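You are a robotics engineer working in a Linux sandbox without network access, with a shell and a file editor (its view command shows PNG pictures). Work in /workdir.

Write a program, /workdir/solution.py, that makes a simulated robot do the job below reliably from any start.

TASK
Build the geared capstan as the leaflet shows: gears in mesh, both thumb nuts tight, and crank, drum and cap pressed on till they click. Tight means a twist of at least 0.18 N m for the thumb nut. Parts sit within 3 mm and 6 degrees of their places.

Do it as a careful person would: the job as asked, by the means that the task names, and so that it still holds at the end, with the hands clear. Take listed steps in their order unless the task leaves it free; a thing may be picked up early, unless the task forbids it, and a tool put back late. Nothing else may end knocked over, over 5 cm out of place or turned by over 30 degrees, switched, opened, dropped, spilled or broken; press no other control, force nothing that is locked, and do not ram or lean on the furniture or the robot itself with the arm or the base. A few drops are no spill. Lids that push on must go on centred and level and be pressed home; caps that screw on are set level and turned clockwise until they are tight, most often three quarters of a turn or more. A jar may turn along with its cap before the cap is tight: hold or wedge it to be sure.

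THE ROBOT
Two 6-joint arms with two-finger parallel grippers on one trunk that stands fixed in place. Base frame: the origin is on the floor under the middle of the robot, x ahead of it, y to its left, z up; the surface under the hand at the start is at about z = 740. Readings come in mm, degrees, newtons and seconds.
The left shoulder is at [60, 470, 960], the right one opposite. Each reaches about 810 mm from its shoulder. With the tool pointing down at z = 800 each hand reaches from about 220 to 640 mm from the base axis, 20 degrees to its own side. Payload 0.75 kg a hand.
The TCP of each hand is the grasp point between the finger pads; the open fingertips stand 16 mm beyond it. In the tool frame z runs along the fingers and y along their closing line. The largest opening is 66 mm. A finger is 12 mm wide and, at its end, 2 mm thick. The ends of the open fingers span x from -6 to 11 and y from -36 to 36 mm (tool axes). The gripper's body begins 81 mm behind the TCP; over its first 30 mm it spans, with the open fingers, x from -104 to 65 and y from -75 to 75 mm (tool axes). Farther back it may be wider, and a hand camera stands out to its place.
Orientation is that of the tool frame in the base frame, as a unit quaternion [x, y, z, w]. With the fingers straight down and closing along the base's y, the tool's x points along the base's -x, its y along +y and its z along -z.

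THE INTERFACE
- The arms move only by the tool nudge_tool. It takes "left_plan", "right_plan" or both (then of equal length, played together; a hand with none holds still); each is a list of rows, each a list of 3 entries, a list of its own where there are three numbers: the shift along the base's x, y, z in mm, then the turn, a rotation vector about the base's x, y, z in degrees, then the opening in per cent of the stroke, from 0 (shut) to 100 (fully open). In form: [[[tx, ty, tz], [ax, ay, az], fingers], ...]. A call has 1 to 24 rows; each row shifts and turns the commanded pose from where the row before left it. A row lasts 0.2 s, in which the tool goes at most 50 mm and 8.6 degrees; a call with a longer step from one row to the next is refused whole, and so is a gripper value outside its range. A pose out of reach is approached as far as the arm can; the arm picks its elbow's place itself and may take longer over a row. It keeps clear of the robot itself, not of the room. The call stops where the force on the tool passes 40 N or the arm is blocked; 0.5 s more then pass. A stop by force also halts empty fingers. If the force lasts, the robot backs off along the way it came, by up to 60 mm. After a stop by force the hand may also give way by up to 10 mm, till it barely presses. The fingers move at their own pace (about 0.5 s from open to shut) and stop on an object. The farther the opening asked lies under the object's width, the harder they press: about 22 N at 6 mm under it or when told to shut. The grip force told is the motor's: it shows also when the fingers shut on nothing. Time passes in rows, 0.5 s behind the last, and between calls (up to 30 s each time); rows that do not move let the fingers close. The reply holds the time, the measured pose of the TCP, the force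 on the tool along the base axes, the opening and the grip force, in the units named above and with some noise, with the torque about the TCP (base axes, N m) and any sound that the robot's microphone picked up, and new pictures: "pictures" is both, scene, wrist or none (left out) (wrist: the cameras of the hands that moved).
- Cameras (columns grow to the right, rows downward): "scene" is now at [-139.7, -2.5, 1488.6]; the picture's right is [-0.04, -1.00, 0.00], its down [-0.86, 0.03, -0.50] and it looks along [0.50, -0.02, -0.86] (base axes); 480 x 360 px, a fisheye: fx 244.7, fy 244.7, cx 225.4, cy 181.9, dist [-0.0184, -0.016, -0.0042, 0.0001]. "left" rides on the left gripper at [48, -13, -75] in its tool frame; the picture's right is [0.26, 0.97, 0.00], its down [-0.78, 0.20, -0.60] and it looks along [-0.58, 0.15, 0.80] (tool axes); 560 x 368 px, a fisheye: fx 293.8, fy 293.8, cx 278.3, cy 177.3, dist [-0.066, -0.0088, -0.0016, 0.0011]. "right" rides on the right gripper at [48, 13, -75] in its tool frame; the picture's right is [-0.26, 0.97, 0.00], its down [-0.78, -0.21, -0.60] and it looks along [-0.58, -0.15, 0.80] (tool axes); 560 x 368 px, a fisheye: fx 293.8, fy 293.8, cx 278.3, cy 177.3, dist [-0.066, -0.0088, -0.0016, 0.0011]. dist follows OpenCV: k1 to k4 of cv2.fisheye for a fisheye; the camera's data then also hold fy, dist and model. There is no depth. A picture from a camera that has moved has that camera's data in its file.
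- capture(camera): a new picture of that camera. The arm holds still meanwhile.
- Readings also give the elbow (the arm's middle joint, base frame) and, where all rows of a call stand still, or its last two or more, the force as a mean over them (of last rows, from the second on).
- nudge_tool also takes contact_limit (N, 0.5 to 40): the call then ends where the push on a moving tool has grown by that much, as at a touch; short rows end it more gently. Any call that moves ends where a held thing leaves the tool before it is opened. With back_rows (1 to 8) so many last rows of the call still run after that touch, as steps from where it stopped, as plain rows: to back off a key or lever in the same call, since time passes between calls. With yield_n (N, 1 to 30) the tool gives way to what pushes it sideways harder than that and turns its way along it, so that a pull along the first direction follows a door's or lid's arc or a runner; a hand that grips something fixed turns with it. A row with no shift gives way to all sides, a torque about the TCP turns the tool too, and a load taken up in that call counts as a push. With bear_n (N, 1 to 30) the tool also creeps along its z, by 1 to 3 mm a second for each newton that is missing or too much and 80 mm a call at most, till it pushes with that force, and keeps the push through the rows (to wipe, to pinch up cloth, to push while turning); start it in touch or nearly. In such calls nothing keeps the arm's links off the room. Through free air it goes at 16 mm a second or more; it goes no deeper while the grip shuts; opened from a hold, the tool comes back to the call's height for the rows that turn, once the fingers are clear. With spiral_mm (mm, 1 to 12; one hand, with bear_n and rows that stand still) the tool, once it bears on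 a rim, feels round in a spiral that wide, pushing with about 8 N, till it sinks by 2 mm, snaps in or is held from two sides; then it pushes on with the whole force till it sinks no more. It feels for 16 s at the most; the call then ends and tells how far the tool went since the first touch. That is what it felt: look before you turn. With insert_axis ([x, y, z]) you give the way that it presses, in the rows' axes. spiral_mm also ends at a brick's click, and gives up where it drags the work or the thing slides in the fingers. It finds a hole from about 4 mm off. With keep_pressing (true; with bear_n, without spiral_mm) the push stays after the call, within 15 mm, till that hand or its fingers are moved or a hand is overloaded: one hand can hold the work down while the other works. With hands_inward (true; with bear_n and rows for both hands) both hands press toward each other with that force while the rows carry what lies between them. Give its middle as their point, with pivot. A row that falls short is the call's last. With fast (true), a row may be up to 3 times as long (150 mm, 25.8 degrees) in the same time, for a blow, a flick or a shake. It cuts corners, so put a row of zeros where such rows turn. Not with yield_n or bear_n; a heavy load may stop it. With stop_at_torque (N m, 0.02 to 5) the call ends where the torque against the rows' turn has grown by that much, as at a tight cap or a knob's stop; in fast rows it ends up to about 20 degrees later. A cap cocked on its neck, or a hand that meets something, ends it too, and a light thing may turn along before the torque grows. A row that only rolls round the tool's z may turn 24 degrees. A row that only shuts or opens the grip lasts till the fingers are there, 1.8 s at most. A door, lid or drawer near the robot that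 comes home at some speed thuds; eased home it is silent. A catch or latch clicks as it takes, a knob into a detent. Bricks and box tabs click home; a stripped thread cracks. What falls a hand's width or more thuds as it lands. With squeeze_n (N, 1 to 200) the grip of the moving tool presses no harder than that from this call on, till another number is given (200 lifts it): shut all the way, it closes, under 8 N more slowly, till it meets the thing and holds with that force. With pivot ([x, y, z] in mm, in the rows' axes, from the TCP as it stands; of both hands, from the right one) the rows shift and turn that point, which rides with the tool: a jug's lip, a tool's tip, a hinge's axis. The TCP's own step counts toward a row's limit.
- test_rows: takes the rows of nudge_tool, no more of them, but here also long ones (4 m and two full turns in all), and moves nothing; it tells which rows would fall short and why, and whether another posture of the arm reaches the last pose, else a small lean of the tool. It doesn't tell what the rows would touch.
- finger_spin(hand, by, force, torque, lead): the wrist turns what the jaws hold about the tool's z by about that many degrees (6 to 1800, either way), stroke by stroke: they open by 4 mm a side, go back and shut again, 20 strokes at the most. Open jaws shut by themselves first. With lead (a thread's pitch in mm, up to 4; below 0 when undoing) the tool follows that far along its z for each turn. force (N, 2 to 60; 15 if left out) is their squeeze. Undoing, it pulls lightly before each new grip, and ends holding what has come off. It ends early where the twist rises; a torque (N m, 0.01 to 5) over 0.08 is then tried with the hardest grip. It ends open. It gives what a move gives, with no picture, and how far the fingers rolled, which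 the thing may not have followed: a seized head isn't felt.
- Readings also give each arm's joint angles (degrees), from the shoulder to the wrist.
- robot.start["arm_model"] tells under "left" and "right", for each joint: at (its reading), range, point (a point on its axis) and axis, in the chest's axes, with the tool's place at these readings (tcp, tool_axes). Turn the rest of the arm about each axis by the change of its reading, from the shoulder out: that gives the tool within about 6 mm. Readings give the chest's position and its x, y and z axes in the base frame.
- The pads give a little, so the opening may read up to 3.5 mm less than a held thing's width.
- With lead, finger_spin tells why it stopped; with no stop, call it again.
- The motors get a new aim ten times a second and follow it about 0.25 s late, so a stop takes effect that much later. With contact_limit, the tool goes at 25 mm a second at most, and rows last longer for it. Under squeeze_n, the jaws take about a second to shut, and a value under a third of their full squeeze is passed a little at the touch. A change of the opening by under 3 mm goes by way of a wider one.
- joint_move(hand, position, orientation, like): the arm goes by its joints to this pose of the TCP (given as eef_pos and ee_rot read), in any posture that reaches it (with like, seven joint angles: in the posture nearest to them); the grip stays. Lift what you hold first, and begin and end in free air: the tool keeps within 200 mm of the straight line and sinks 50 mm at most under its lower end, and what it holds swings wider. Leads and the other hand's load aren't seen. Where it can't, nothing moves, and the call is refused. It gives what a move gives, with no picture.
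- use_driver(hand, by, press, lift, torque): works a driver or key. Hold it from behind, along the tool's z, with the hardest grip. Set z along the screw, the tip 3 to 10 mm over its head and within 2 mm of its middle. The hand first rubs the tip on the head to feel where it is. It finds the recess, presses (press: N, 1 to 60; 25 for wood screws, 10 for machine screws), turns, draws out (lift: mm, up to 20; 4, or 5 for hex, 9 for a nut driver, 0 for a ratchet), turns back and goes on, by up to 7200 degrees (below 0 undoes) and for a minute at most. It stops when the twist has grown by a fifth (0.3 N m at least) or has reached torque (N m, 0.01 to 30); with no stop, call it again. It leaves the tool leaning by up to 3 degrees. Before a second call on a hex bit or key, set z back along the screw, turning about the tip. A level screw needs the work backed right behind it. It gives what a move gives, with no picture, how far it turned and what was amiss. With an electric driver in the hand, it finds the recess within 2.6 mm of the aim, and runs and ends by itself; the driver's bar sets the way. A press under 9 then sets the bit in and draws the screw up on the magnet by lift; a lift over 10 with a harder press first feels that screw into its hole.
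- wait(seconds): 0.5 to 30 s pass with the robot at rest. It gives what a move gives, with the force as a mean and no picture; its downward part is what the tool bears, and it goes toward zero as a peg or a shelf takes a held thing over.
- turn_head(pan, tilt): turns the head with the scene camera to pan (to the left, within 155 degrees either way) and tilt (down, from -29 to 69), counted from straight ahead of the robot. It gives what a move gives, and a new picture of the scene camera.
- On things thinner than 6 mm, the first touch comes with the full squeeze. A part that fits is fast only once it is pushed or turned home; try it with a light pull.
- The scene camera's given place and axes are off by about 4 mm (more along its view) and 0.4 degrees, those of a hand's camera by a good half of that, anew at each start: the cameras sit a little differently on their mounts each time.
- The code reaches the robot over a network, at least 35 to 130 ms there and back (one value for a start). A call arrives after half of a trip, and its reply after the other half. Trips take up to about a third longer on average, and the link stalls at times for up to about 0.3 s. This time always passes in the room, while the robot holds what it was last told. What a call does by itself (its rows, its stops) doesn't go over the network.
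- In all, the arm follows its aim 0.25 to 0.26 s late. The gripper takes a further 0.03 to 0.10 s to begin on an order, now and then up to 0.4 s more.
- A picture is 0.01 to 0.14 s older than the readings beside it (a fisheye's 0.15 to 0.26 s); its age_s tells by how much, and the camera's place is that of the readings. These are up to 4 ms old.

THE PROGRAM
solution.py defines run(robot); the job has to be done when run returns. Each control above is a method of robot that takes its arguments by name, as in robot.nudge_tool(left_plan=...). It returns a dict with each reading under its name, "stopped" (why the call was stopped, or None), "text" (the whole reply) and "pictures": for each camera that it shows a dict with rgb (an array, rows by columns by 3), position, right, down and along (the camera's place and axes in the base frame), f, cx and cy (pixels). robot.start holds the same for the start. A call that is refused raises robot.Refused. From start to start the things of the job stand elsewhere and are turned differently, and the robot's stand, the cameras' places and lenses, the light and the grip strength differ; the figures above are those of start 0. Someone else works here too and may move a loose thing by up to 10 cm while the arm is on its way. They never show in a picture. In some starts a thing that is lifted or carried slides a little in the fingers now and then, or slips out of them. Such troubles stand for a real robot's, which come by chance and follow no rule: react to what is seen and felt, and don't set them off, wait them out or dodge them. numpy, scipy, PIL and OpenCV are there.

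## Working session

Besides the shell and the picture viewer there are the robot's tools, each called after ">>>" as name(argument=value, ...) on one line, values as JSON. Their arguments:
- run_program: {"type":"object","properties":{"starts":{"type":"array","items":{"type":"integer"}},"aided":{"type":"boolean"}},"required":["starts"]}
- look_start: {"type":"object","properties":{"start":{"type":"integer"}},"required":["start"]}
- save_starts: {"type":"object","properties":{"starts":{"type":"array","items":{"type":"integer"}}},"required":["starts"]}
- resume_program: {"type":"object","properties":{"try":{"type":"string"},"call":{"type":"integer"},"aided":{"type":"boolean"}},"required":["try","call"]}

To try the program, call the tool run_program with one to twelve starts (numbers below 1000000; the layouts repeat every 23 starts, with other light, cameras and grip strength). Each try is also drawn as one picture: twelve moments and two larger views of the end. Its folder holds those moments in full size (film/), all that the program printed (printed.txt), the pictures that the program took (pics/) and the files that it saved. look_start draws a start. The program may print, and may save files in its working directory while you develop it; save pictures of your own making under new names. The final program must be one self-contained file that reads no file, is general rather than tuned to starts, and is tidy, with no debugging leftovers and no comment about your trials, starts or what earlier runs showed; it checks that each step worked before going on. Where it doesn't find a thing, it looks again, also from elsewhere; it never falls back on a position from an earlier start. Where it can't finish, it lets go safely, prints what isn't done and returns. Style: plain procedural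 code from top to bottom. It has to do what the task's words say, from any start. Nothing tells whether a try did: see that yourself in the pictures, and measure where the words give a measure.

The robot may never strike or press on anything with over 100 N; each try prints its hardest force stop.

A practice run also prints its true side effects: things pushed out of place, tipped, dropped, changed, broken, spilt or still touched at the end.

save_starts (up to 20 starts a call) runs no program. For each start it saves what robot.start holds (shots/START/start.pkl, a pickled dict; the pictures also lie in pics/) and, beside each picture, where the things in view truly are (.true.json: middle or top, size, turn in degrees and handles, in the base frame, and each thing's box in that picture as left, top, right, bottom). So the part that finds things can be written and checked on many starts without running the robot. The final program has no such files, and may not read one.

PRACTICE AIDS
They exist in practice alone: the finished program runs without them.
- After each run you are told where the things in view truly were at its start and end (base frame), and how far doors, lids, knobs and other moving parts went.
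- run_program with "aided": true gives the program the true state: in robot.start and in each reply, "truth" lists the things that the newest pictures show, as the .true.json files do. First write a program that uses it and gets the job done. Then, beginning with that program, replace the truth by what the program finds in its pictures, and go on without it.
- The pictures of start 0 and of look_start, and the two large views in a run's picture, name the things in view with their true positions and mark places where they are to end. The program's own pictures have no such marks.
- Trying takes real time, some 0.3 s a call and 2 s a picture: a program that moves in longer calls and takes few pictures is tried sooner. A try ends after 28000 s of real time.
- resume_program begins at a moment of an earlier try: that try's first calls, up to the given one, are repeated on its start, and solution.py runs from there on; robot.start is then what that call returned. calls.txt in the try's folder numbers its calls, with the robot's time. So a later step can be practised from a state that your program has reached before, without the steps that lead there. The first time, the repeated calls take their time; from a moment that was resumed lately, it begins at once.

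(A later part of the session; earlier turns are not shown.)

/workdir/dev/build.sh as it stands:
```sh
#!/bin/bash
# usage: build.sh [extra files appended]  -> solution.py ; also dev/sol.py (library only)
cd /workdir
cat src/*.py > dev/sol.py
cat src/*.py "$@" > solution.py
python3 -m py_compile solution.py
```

```bash
cd /workdir; cat src/70_handling.py src/75_plate.py
```

```text
# ---------------------------------------------------------------- picking up and setting down

# Each part's width at the grip, and the heights of the grip's middle and of the fingertips.
GRIPS = {"short spacer": (15, 7, 2.5), "long spacer": (15, 13, 5), "pillar": (16, 22, 12),
         "pinion": (15.6, 32, 20), "blue gear": (26.6, 16, 11), "yellow gear": (26.6, 16, 11),
         "output gear": (15.6, 16, 11), "bridge bar": (30, 5.5, 2), "thumb nut": (26, 8, 2.5),
         "crank": (40, 7, 2), "drum": (33.7, 34, 20), "cap": (22, 4, 1.5),
         "upturned nut": (26, 5, 2), "nut on edge": (26, 12.9, 6), "stud": (5.7, 45, 36)}
PAD_X = 2.5  # the middle of the finger pads in the tool frame
HOVER = 42.0
MOST_LEAN = 56 * DEG
TIPPING_LEAN = 41 * DEG


def opening_for(part):
    return min(GRIPS[part.name][0] + 20, FULL_OPENING)


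def grasp_pose(part, yaw, lean):
    _, middle, tips = GRIPS[part.name]
    axes = tool_axes(yaw, lean)
    tool = pose(part.frame[:3, 3] + middle * UP - axes @ [PAD_X, 0, 16 - middle + tips], axes)
    lowest = carry(tool, FINGER[0][:4])[:, 2].min()
    return raised(tool, max(part.frame[2, 3] + tips - lowest, 0))


def grasp_yaws(part):
    """The pads lie along the bar, on two teeth each of a small gear, and on a nut's rim."""
    if part.name == "nut on edge":
        return [yaw_of(part.frame)]
    if part.name == "bridge bar":
        return yaw_of(part.frame) + np.array([90, 270]) * DEG
    if part.name in ("blue gear", "yellow gear"):
        return yaw_of(part.frame) + np.arange(15, 360, 30) * DEG
    return np.arange(0, 360, 10) * DEG


def above(arm, tool, height=HOVER):
    return drawn_in(arm, tool, tool[2, 3] + height, 0)


def room_for(arm, tool, points, columns):
    """The hand's clearance at a pose and on its way down to it."""
    if not reaches(arm, tool) or carry(tool, BODY_POINTS)[:, 2].min() < TABLE + 5:
        return -np.inf
    return min(clearance(carry(stop, points), columns)
               for stop in (tool, above(arm, tool, 20), above(arm, tool)))


def strain(arm, tool):
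    """A cost for postures that are twisted, or so stretched that friction reads as a blow."""
    joints = readings_for(arm, tool) / DEG
    return (0.05 * abs(joints[5] + 40 * arm.side) + 0.1 * abs(joints[3])
            + np.interp(joints[2], (18, 38, 43, 48), (100, 45, 8, 0)) + 2 * max(0, joints[1] - 77))


def plan_grasp(job, arm, part, most_lean, near=None):
    """The best grasp in reach: upright if it can be, clear of others, the wrist little rolled.

    An upturned nut is gripped with the hand leaning ahead, so that it can be tipped far.
    """
    columns, points = obstacles(job, part), hand_points(arm, opening_for(part), holding=False)
    leans = np.arange(0, most_lean + 1e-6, 4 * DEG)
    penalties = 2 * np.abs(leans - TIPPING_LEAN) if part.name == "upturned nut" else leans
    best = np.inf, None
    for (penalty, lean), yaw in product(sorted(zip(penalties / DEG, leans)), grasp_yaws(part)):
        if penalty > best[0]:
            break
        tool = grasp_pose(part, yaw, lean)
        room = room_for(arm, tool, points, columns)
        if room > 2:
            cost = penalty + 3 * max(14 - room, 0) + strain(arm, tool)
            if near is not None:
                cost += length(step_between(near, tool)[3:]) / DEG
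            if cost < best[0]:
                best = cost, tool
    return best


def grasp_for(job, arm, part, most_lean=0.0, near=None):
    tool = plan_grasp(job, arm, part, most_lean, near)[1]
    if tool is None:
        raise Trouble(f"the {arm.name} hand has no way to grip the {part.name}")
    return tool


def close_on(job, arm, part, tool):
    """Goes down to a grasp, measures the part between the fingers and grips it."""
    move(job, arm, above(arm, tool, 20))
    for _ in range(2):
        move(job, arm, tool, 10)
        settle(job, arm, tool, within=(1.2, 0.8, 1.2))
        fit = measure_part(job, arm, part, 4)
        shift = fit.frame[:3, 3] - part.frame[:3, 3]
        job.note("at grasp", part.name, fit.found, fit.score, shift, step_between(tool, true_tool(arm)) / np.r_[1, 1, 1, DEG, DEG, DEG])
        tool, part.frame = pose(tool[:3, 3] + shift, tool[:3, :3]), fit.frame
        if length(step_between(tool, true_tool(arm))[:3]) < 3:
            break
    set_opening(job, arm, 0)
    job.note("width", arm.width)
    if abs(arm.width + 1.5 - GRIPS[part.name][0]) > 4:
        raise Trouble(f"the fingers did not close on the {part.name}")
    arm.held, arm.grip = part, inverse(true_tool(arm)) @ part.frame
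    arm.grip[1, 3] -= carry(arm.grip, GRIPS[part.name][1] * UP)[1]


def pick_up(job, arm, part, most_lean=0.0):
    """Measures the part from above, grips it and lifts it."""
    make_way(job, arm)
    arm.opening, tool = opening_for(part), grasp_for(job, arm, part, most_lean)
    for reach in (16, 6, 6):
        travel(job, arm, above(arm, tool))
        fit = measure_part(job, arm, part, reach)
        job.note("hover", part.name, fit.found, fit.score, step_between(part.frame, fit.frame)[:3])
        if fit.score < 0.2 and fit.likeness < 0.6:
            raise lost(part, "is not where it was")
        part.frame = upright_on_table(fit.frame)
        before, tool = tool, grasp_for(job, arm, part, most_lean, tool)
        if length(step_between(before, tool)[:3]) < 6:
            break
    close_on(job, arm, part, tool)
    move(job, arm, above(arm, true_tool(arm), 30), 10)


def let_go(job, arm):
    """Takes the pressure off what the hand grips, opens and rises."""
    arm.held = None
    move(job, arm, true_tool(arm), touching=True)
    set_opening(job, arm, arm.width + 13)
    move(job, arm, above(arm, true_tool(arm)), 12)


def holding_at(arm, position, heading):
    """The tool pose, looking along heading, that holds its part upright with its foot here."""
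    tool = inverse(arm.grip)
    tool = pose(position, turn((heading - heading_of(tool)) * UP)) @ tool
    return tool


def heading_of(tool):
    return np.arctan2(-tool[0, 1], tool[1, 1])


def plan_set_down(job, arm, keep_free):
    """Where to put the held part so that the building arm gets at it as well as may be."""
    part, columns = arm.held, np.vstack([obstacles(job), *keep_free])
    points, radius = hand_points(arm, GRIPS[part.name][0] + 12), length(skin(part)[:, :2]).max()
    spots = GRID[::2, ::2][grown(job.table, -8)[::2, ::2]]
    spots = spots[length((spots - arm.shoulder)[:, :2]) < 730]
    room = np.array([clearance(spot[None], columns, 80) for spot in spots]) - radius
    costs = (0.5 * np.maximum(length((spots - job.builder.shoulder)[:, :2]) - 545, 0)
             + np.maximum(40 - room, 0) + 0.03 * length(spots - part.frame[:3, 3]))
    best = np.inf, None
    for index in sorted(np.flatnonzero(room > 14), key=lambda index: costs[index]):
        if costs[index] > best[0] - 15:
            break
        options = []
        for heading in np.arange(0, 360, 15) * DEG:
            tool = holding_at(arm, spots[index], heading)
            space = room_for(arm, tool, points, columns)
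            if space > 5:
                options.append((costs[index] + 3 * max(14 - space, 0) + strain(arm, tool), tool))
        options.sort(key=lambda option: option[0])
        for cost, tool in options[:1 if len(grasp_yaws(part)) > 2 else None]:
            if cost < best[0]:
                there = Record(name=part.name, frame=tool @ arm.grip)
                cost += min(plan_grasp(job, job.builder, there, 0)[0], 60)
                if cost < best[0]:
                    best = cost, tool
    if best[1] is None:
        raise Trouble(f"there is no free place for the {part.name}")
    return best[1]


def set_down(job, arm, keep_free=(), checked=True):
    """Stands the held part on the table, away from these columns too."""
    tool = plan_set_down(job, arm, keep_free)
    spot, heading = (tool @ arm.grip)[:3, 3], heading_of(tool)
    travel(job, arm, above(arm, tool, 25))
    if checked:
        check_grip(job, arm)
    tool = holding_at(arm, spot, heading)
    move(job, arm, raised(tool, 2), 8)
    for press in (1.5, 2.5, 3.5, 5):
        bear(job, arm, raised(tool, -1), press)
        if arm.held.frame[2, 3] < TABLE + 0.8:
            break
    part = arm.held
    job.note("set down", part.name, part.frame[:3, 3], tilt_of(part.frame) / DEG, press)
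    let_go(job, arm)
    part.frame = upright_on_table(part.frame)


def tip_over(job, arm, keep_free):
    """Sets a fallen nut down on its rim with the hand leaning back, which turns it onwards.

    From its head it comes onto its edge, with the collar ahead, and from there it falls upright.
    """
    nut, axes = arm.held, tool_axes(0, -TIPPING_LEAN).T
    middle = carry(arm.grip, GRIPS[nut.name][1] * UP)
    before, nut.name = nut.name, "nut on edge"
    arm.grip = pose(middle - GRIPS[nut.name][1] * axes @ UP, axes)
    set_down(job, arm, keep_free, checked=False)
    if before == "nut on edge":
        nut.name, nut.frame = nut.kind, nut.frame @ pose((8, 0, 0))


def check_grip(job, arm):
    """Looks how the held part sits in the fingers now, and returns the view."""
    view = look(job, arm)
    fit = measure_held(view)
    grip = inverse(true_tool(arm)) @ fit.frame
    job.note("held", arm.held.name, fit.found, step_between(arm.grip, grip) / np.r_[1, 1, 1, DEG, DEG, DEG])
    arm.grip, arm.held.frame = grip, fit.frame
    return view


def bring(job, part):
    """Moves a part, by either arm, until it is upright and the builder can grip it from above."""
    favour = 12
    for _ in range(5):
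        if part.name == part.kind and plan_grasp(job, job.builder, part, 0)[0] < 45:
            return
        before = distance_from(job.builder.shoulder, part)
        if not move_part(job, part, favour=favour):
            make_room(job, part)
        elif distance_from(job.builder.shoulder, part) > before - 30:
            favour = 200
    if part.name != part.kind:
        raise Trouble(f"the {part.kind} is not upright")


def distance_from(place, part):
    return np.inf if part.frame is None else length(part.frame[:3, 3] - place)


def move_part(job, part, keep_free=(), favour=12):
    """Moves a part by the arm that grips it best, the builder being favoured; False if none can."""
    costs = [plan_grasp(job, arm, part, MOST_LEAN)[0] - favour * (arm is job.builder)
             for arm in job.arms]
    if min(costs) == np.inf:
        return False
    arm = job.arms[np.argmin(costs)]
    pick_up(job, arm, part, MOST_LEAN)
    if part.name == part.kind:
        set_down(job, arm, keep_free)
    else:
        tip_over(job, arm, keep_free)
    return True


def make_room(job, part):
    """Moves the nearest loose neighbour that can be gripped well away from a part."""
    place = part.frame[:3, 3]
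    others = [other for other in job.parts
              if other is not part and other.seat is None and distance_from(place, other) < 150]
    for other in sorted(others, key=lambda other: distance_from(place, other)):
        if move_part(job, other, [(*place[:2], 1, 0, 0, 0, 70, TABLE + 1)]):
            return
    raise Trouble(f"neither hand has a way to grip the {part.name}")


def make_way(job, arm):
    for other in job.arms:
        if other is not arm:
            park(job, other)


# ---------------------------------------------------------------- drawing the plate into reach

def find_plate(job):
    """Looks at the plate from above, and from the head as well if it is not where it was."""
    arm = job.builder
    make_way(job, arm)
    arm.opening = FULL_OPENING
    for yaw in (30, 0, -50):
        goal = viewpoint(arm, job.plate.frame[:3, 3], yaw * DEG, 0, 0, 230)
        if goal is not None:
            travel(job, arm, goal)
            view, before = look(job, arm), job.plate.frame
            for slack in (2, 10, 4):
                fit = fit_plate(job, view, slack)
                put_plate(job, upright_on_table(fit.frame))
                if fit.least_found > 0.65 and slack < 5:
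                    return
            put_plate(job, before)
        park(job, arm)
        spot_plate(job)
    raise Trouble("the bedplate is not to be found")


def far_stud(job):
    """The stud that is farther from the builder, turned so that its y points along the plate."""
    ends = job.plate.frame @ [pose((0, -100, 0)), pose((0, 100, 0), turn(np.pi * UP))]
    far = max(ends, key=lambda end: length(end[:3, 3] - job.builder.shoulder))
    return Record(name="stud", frame=far)


def dragged(stud, shift):
    """About where the plate ends when this stud is pulled by a level shift."""
    frame = stud.frame @ pose((0, 100, 0))
    for _ in range(10):
        aside, along, _ = frame[:3, :3].T @ shift / 10
        frame = frame @ pose((0.36 * aside, along, 0), turn(aside / 156 * UP))
    return frame


def plan_drag(job):
    """The pull on the far stud that lets the builder stand upright over it; None if it can now."""
    arm, stud = job.builder, far_stud(job)
    excess = length((stud.frame[:3, 3] - arm.shoulder)[:2]) - 572
    if excess < 14:
        return None
    inward = np.arctan2(*(arm.shoulder - stud.frame[:3, 3])[1::-1])
    columns, options = obstacles(job, job.plate), []
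    for angle in np.arange(-40, 41, 5) * DEG:
        shift = outward(inward + angle) * min(excess, 62) / np.cos(angle)
        end = dragged(stud, shift)
        moved = step_between(dragged(stud, 0 * shift), end)
        room = clearance(carry(end, skin(job.plate)), columns)
        cost = (2 * max(10 - room, 0) + 0.1 * length(shift)
                + 5 * max(length(moved[:2]) - 40, 0) + 5 * max(abs(moved[5]) / DEG - 22, 0))
        options.append((cost, shift))
    job.note("drag", *min(options, key=lambda option: option[0]))
    return min(options, key=lambda option: option[0])[1]


def clear_way(job, shift):
    """Moves the loose parts that the plate would run into."""
    way = [column for share in (0.5, 1.1) for column in
           columns_of(Record(name="bedplate", frame=dragged(far_stud(job), share * shift)))]
    for part in job.parts:
        if part.frame is not None and clearance(carry(part.frame, skin(part)), np.array(way)) < 5:
            job.note("in the way", part.name)
            move_part(job, part, way)


def drag_plate(job, shift):
    arm = job.builder
    make_way(job, arm)
    arm.opening = opening_for(far_stud(job))
    travel(job, arm, above(arm, grasp_for(job, arm, far_stud(job), MOST_LEAN)))
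    measure_plate(job, look(job, arm))
    stud = far_stud(job)
    tool = grasp_for(job, arm, stud, MOST_LEAN, true_tool(arm))
    move(job, arm, tool, 10)
    settle(job, arm, tool, within=(1.5, 2, 2))
    set_opening(job, arm, 0)
    start = true_tool(arm)
    goal = aim = nudged(start, np.r_[shift, 0, 0, 0])
    for _ in range(6):
        move(job, arm, aim, 6, touching=True)
        miss = step_between(true_tool(arm), goal)[:3]
        short = miss @ unit(shift)
        job.note("dragging", miss, arm.width)
        if short < 4 and length(miss[:2]) < 14:
            break
        aim = nudged(aim, np.r_[0.4 * (miss + short * unit(shift)), 0, 0, 0])
    move(job, arm, true_tool(arm))
    end = dragged(stud, step_between(start, true_tool(arm))[:3] * [1, 1, 0])
    put_plate(job, end @ inverse(dragged(stud, 0 * shift)) @ job.plate.frame)
    let_go(job, arm)


def draw_plate_near(job):
    """Slides the bare plate by its far stud until the builder reaches all of its pins."""
    for _ in range(4):
        shift = plan_drag(job)
        if shift is None:
            return
        clear_way(job, shift)
        drag_plate(job, shift)
        find_plate(job)
    raise Trouble("the bedplate stays out of reach")
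```

```bash
cd /workdir; cat src/80_build.py src/90_main.py
```

```text
# ---------------------------------------------------------------- building

# The leaflet's steps: the part, its pin's y towards the crank end, the pin's tip and the seat.
STEPS = [("short spacer", -18, 52.3, 12), ("long spacer", -54, 47.3, 12),
         ("pinion", 54, 47.3, 12), ("blue gear", 18, 52.3, 12),
         ("yellow gear", -18, 52.3, 23), ("output gear", -54, 47.3, 34),
         ("pillar", 100, 69.5, 12), ("pillar", -100, 69.5, 12), ("bridge bar", 0, 69.5, 46),
         ("thumb nut", 100, 69.5, 55), ("thumb nut", -100, 69.5, 55),
         ("crank", 54, 64.8, 57), ("drum", -54, 64.8, 57), ("cap", -54, 103, 96)]
PRESSED = "crank", "drum", "cap"
ALONG_PINS = -90 * DEG  # the hand's heading on the plate, its fingers across the row of pins
THREAD, PITCH = 6.0, 1.0
FULL_THREAD = THREAD / PITCH * 2 * np.pi


def over_pin(job, step, height):
    """The tool pose that holds the builder's part on its pin's line."""
    arm, foot = job.builder, np.array([0, step.y, height])
    tool = holding_at(arm, foot, ALONG_PINS)
    if step.name == "bridge bar":
        tool = pose(foot, turn(-wrapped(yaw_of(tool @ arm.grip), np.pi) * UP)) @ pose(-foot) @ tool
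    return job.plate.frame @ tool


def held_foot(job, step):
    """Where the held part's foot is from the foot of its pin."""
    return on_plate(job, job.builder.held.frame)[:3, 3] - [0, step.y, 0]


def clicked(job):
    """Whether this step's part has been heard to click home, and has not popped off since."""
    return job.sounds[-1:] == ["snap"]


def check_over_plate(job):
    """Measures the held part and the plate in one picture."""
    measure_plate(job, check_grip(job, job.builder))


def line_up(job, step):
    """Brings the held part just over its pin."""
    arm = job.builder
    travel(job, arm, over_pin(job, step, step.tip + 22))
    check_over_plate(job)
    goal = over_pin(job, step, step.tip + 2.5)
    move(job, arm, goal, 5)
    settle(job, arm, goal, arm.grip[:3, 3], (1, 1.5, 0.4 if step.name == "bridge bar" else 0.9))


def seek_pin(job, step):
    """Feels for the pin with the held part, bearing lightly, until the part has sunk on it."""
    arm, goal = job.builder, over_pin(job, step, step.tip - 0.5)
    aside, force = np.zeros(2), 3.5
    across = unit(np.cross(UP, goal[:3, 3] - arm.shoulder))[:2]
    for index, offset in enumerate((0, 0, 0, 0, 1.2, 1.2, -1.2, -1.2, 2.4, 2.4, -2.4, -2.4)):
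        rock = min(2.5 * index, 3 + abs(offset))
        r = bear(job, arm, goal, force, aside + 2 * offset * across, rock)
        height = held_foot(job, step)[2]
        tell(job, arm, r, "seek")
        if height < step.tip - 2.5 or clicked(job):
            return
        force = min(force + 1, 6)
        if height > step.tip - 1:
            aside += 0.7 * ((goal @ arm.grip)[:2, 3] + offset * across - arm.held.frame[:2, 3])
    raise Trouble(f"the {step.name} does not find its pin")


def slide_down(job, step, seat):
    """Guides the held part down its pin, rocking and twisting it where it sticks."""
    arm, foot, stuck = job.builder, held_foot(job, step), 0
    start = nudged(over_pin(job, step, 0), np.r_[job.plate.frame[:3, :2] @ foot[:2], 0, 0, 0])
    height = foot[2]
    while height > seat + 1 and stuck < (6 if height > seat + 3 else 1):
        aim = max(height - (2 if stuck else 9), seat)
        r = bear(job, arm, raised(start, aim), 3 + stuck, rock=2.0 * (stuck > 0),
                 twist=4 * DEG * stuck)
        tell(job, arm, r, "slide")
        before, height = height, held_foot(job, step)[2]
        stuck = stuck + 1 if before - height < 1.5 else 0
    if height > seat + 3:
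        raise Trouble(f"the {step.name} does not go down to its seat")


def press_home(job, step):
    """Presses the held part harder and harder until it has clicked."""
    arm = job.builder
    for force in (6, 8, 11, 14):
        if length(held_foot(job, step)[:2]) > 5:
            raise Trouble(f"the {step.name} has missed its peg")
        r = bear(job, arm, raised(true_tool(arm), -0.5), force, rock=0 if clicked(job) else 1.5)
        tell(job, arm, r, "press")
        if clicked(job):
            return
    if "snap" not in job.sounds:
        raise Trouble(f"the {step.name} does not click")
    job.sounds.append("snap")  # it has clicked before, and gives no more


def around_nut(job, step, heading, tips):
    """The tool pose with the nut between the pads and the fingertips this far above its foot."""
    axes = tool_axes(heading)
    foot = step.seat + THREAD * max(1 - step.turned / FULL_THREAD, 0)
    return job.plate.frame @ pose([0, step.y, foot + tips] - axes @ [step.pad, 0, 16], axes)


def roll(job, step, angle, tips=5.5, **options):
    """Rolls the hand clockwise about the stud."""
    arm, stride = job.builder, (24 if options.get("fast") else 8) * DEG
    angles = np.linspace(0, angle, int(np.ceil(abs(angle) / stride - 1e-6)) + 1)[1:]
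    headings = heading_of(on_plate(job, true_tool(arm))) - angles
    path = [readings_for(arm, around_nut(job, step, heading, tips)) for heading in headings]
    return steer(job, arm, path, touching=True, **options)


def regrip_nut(job, step):
    """Opens, rolls the wrist back, centres the hand on the stud by sight and shuts again.

    A nut that runs free is taken on the wrist's axis, so that it does not shove the plate about;
    near its seat it is taken in the middle of the pads, so that it does not roll off them.
    """
    arm = job.builder
    step.pad = 0.3 if step.turned < FULL_THREAD - 270 * DEG else PAD_X
    set_opening(job, arm, 50)
    roll(job, step, -95 * DEG - arm.joints[5], fast=True)
    measure_plate(job, look(job, arm))
    goal = around_nut(job, step, heading_of(on_plate(job, true_tool(arm))), 5.5)
    settle(job, arm, goal, (step.pad, 0, 10), (1, 1.5, 1.5))
    set_opening(job, arm, 0)
    if abs(arm.width + 1 - GRIPS[step.name][0]) > 3:
        raise Trouble("the fingers have missed the thumb nut")


def stroke(job, step, angle, **options):
    """Turns the gripped nut, and tells whether its twist has stopped the hand."""
    arm = job.builder
    before = arm.joints[5]
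    reply = roll(job, step, angle, **options)
    step.turned += arm.joints[5] - before
    job.note("stroke", step.turned / DEG, (arm.joints[5] - before) / DEG, reply["left_moment"], reply["left_wrist_force"], arm.width, carry(inverse(job.plate.frame) @ true_tool(arm), [PAD_X, 0, 16]), (reply["stopped"] or "")[:60], [(t['yaw'], t['centre'][2]) for t in reply.get('truth') or [] if t['name'] == 'thumb nut' and length(t['centre'][:2] - true_tool(arm)[:2, 3]) < 30])
    return bool(reply["stopped"])


def start_nut(job, step):
    """Sets the held nut on its stud and gives it a first turn, so that the thread takes."""
    slide_down(job, step, step.seat + THREAD)
    check_over_plate(job)
    miss = held_foot(job, step) - (step.seat + THREAD) * UP
    job.note("nut on", held_foot(job, step), tilt_of(job.builder.held.frame) / DEG)
    if length(miss) > 3.5 or tilt_of(job.builder.held.frame) > 15 * DEG:
        raise Trouble("the thumb nut is not level on its stud")
    stroke(job, step, 60 * DEG, tips=2, stop_at_torque=0.17)


def screw_down(job, step):
    """Turns the nut down its stud until its twist has stopped two strokes, then nips it up."""
    arm, nut, stops = job.builder, job.builder.held, 0
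    if not step.turned:
        start_nut(job, step)
    arm.held, nut.seat = None, pose((0, step.y, step.seat + THREAD / 2))
    for _ in range(26):
        regrip_nut(job, step)
        left = FULL_THREAD - step.turned
        stopped = stroke(job, step, np.clip(left + 45 * DEG, 24 * DEG, 184 * DEG),
                         stop_at_torque=0.17 if left > 184 * DEG else 0.14)
        stops = stops + 1 if stopped and step.turned > FULL_THREAD - 90 * DEG else 0
        if stops == 2:
            break
    else:
        raise Trouble("the thumb nut does not get tight")
    for _ in range(2):
        regrip_nut(job, step)
        stroke(job, step, 16 * DEG)


def look_at_pin(job, part, step):
    """Looks from above whether the part is on its pin, and notes how it sits there."""
    arm = job.builder
    seated = Record(name=part.name, frame=job.plate.frame @ pose((0, step.y, step.seat)))
    goal = above(arm, grasp_pose(seated, yaw_of(job.plate.frame) + ALONG_PINS, 0))
    if length(step_between(goal, true_tool(arm))[:3]) > 15:
        arm.opening = opening_for(part)
        travel(job, arm, goal)
    view = look(job, arm)
    measure_plate(job, view)
    part.seat = measure_on_pin(job, view, part, step)
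    if part.seat is not None:
        part.seat = pose((0, step.y, part.seat[2, 3]), turn(yaw_of(part.seat) * UP))
        put_plate(job, job.plate.frame)
    return part.seat is not None


def mount(job, part, step):
    """Puts a part on its pin unless it is on it, drives it home, lets go and checks it."""
    arm = job.builder
    if part.seat is None:
        pick_up(job, arm, part)
        line_up(job, step)
        seek_pin(job, step)
    else:
        set_opening(job, arm, opening_for(part))
        close_on(job, arm, part, grasp_for(job, arm, part, near=true_tool(arm)))
        part.seat = None
    if part.name == "thumb nut":
        screw_down(job, step)
    elif part.name in PRESSED:
        press_home(job, step)
    else:
        slide_down(job, step, step.seat)
    part.seat = pose((0, step.y, step.seat), turn(yaw_of(on_plate(job, part.frame)) * UP))
    let_go(job, arm)
    if not look_at_pin(job, part, step):
        raise lost(part, "is not seen on its pin")
    if part.seat[2, 3] > step.seat + 3.5:
        raise Trouble(f"the {part.name} sits too high")
    if part.name in PRESSED and not clicked(job):
        raise Trouble(f"the {part.name} has popped off again")
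    part.seat[2, 3] = step.seat


# ---------------------------------------------------------------- the job

def new_job(robot):
    """A thing's name is that of its present shape, and differs from its kind once it has fallen."""
    plate, leaflet, *parts = things = [
        Record(kind=name, name=name, frame=None, seat=None, last_place=None)
        for name in ("bedplate", "leaflet", *(step[0] for step in STEPS))]
    arms = [new_arm(name, robot.start) for name in ("left", "right")]
    return Record(robot=robot, arms=arms, builder=arms[0], plate=plate, leaflet=leaflet,
                  parts=parts, things=things, clutter=np.zeros(GRID.shape[:2]), sounds=[],
                  surveyed=False)


def free_hands(job):
    """Lifts both hands off whatever they touch, and puts down what they hold."""
    for arm in job.arms:
        if not arm.held and arm.opening < 1:
            set_opening(job, arm, max(arm.width + 13, 45))
        if true_tool(arm)[2, 3] < TABLE + 130:
            move(job, arm, above(arm, true_tool(arm), 60), 8, touching=True)
    for arm in job.arms:
        if arm.held:
            set_down(job, arm)


def persist(job, work, *arguments):
    """Does a piece of work, and begins it anew with free hands where something goes amiss."""
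    for attempt in range(10):
        try:
            if attempt:
                free_hands(job)
            return work(job, attempt > 0, *arguments)
        except Trouble as trouble:
            print(f"Setback: {trouble}.")
            job.note("SETBACK", trouble)
            last = trouble
    raise last


def get_ready(job, again):
    """Finds the plate, calibrates the arms on it, finds the parts and draws the plate near."""
    if not job.surveyed:
        for arm in job.arms:
            move(job, arm, rest_pose(arm), 35)
        read_scene(job)
        views = calibrate(job)
        study_fixtures(job, views)
        survey(job, job.plate.frame[:3, 3], 490, [sort_colours(job, view) for view in views])
        job.surveyed = True
        job.mark()
    elif again:
        find_plate(job)
    draw_plate_near(job)


def next_part(job, kind):
    """The loose part of this kind that is handiest for the builder."""
    loose = [part for part in job.parts if part.kind == kind and part.seat is None]
    return min(loose, key=lambda part: distance_from(job.builder.shoulder, part))


def do_step(job, again, part, step):
    """Fetches a part and mounts it; after a setback, looks first where things have got to."""
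    if again:
        find_plate(job)
        place = part.last_place if part.frame is None else part.frame[:3, 3]
        pin = carry(job.plate.frame, [0, step.y, 0])
        if place is not None and length((place - pin)[:2]) < 40:
            if not look_at_pin(job, part, step):
                part.last_place, part.frame = place, None
    if part.seat is None:
        if part.frame is None:
            find(job, part)
        bring(job, part)
    mount(job, part, step)


def fit_part(job, name, y, tip, seat):
    step = Record(name=name, y=job.crank_end * y, tip=tip, seat=seat, turned=0.0, pad=PAD_X)
    job.sounds = []
    persist(job, do_step, next_part(job, name), step)


def run(robot):
    job, to_do = new_job(robot), list(STEPS)
    try:
        persist(job, get_ready)
        while to_do:
            fit_part(job, *to_do[0])
            to_do.pop(0)
        print("The capstan is built.")
    except Trouble as trouble:
        print(f"Giving up: {trouble}. Not fitted: {', '.join(step[0] for step in to_do)}.")
    try:
        free_hands(job)
        for arm in job.arms:
            park(job, arm)
    except Trouble as trouble:
        print(f"The hands could not be drawn back: {trouble}.")
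```

```bash
cd /workdir/dev; ./build.sh dev/x_common.py dev/x_full.py; grep -n "^\[20[0-9]\]\|^\[21[0-2]\]" ../runs/034_start463/notes.txt | cut -c1-220
```

```text
99:[204] rests nut on edge 0.68 0.61 [('thumb nut', 0.35, 0.22), ('upturned nut', 0.28, 0.18)]
100:[204] hover nut on edge 0.68 0.61 [-1.02  3.9   0.28]
101:[207] rests nut on edge 0.77 0.74 [('thumb nut', 0.28, 0.18), ('upturned nut', 0.2, 0.1)]
102:[207] at grasp nut on edge 0.77 0.74 [ 0.32 -0.   -0.97] [-0.03  0.52  0.02 -0.06 -0.03 -0.1 ]
103:[208] width 25.0
104:[209] !! [] stopped in row 4 (left hand): the held thing left the tool; the commanded pose is now the measured one
105:[209] SETBACK the nut on edge has slipped out of the fingers
106:[211] views 163 [('left', array([276., 362., 916.])), ('left', array([282., 302., 916.])), ('left', array([382., 418., 916.])), ('left', array([197., 295., 916.]))]
```

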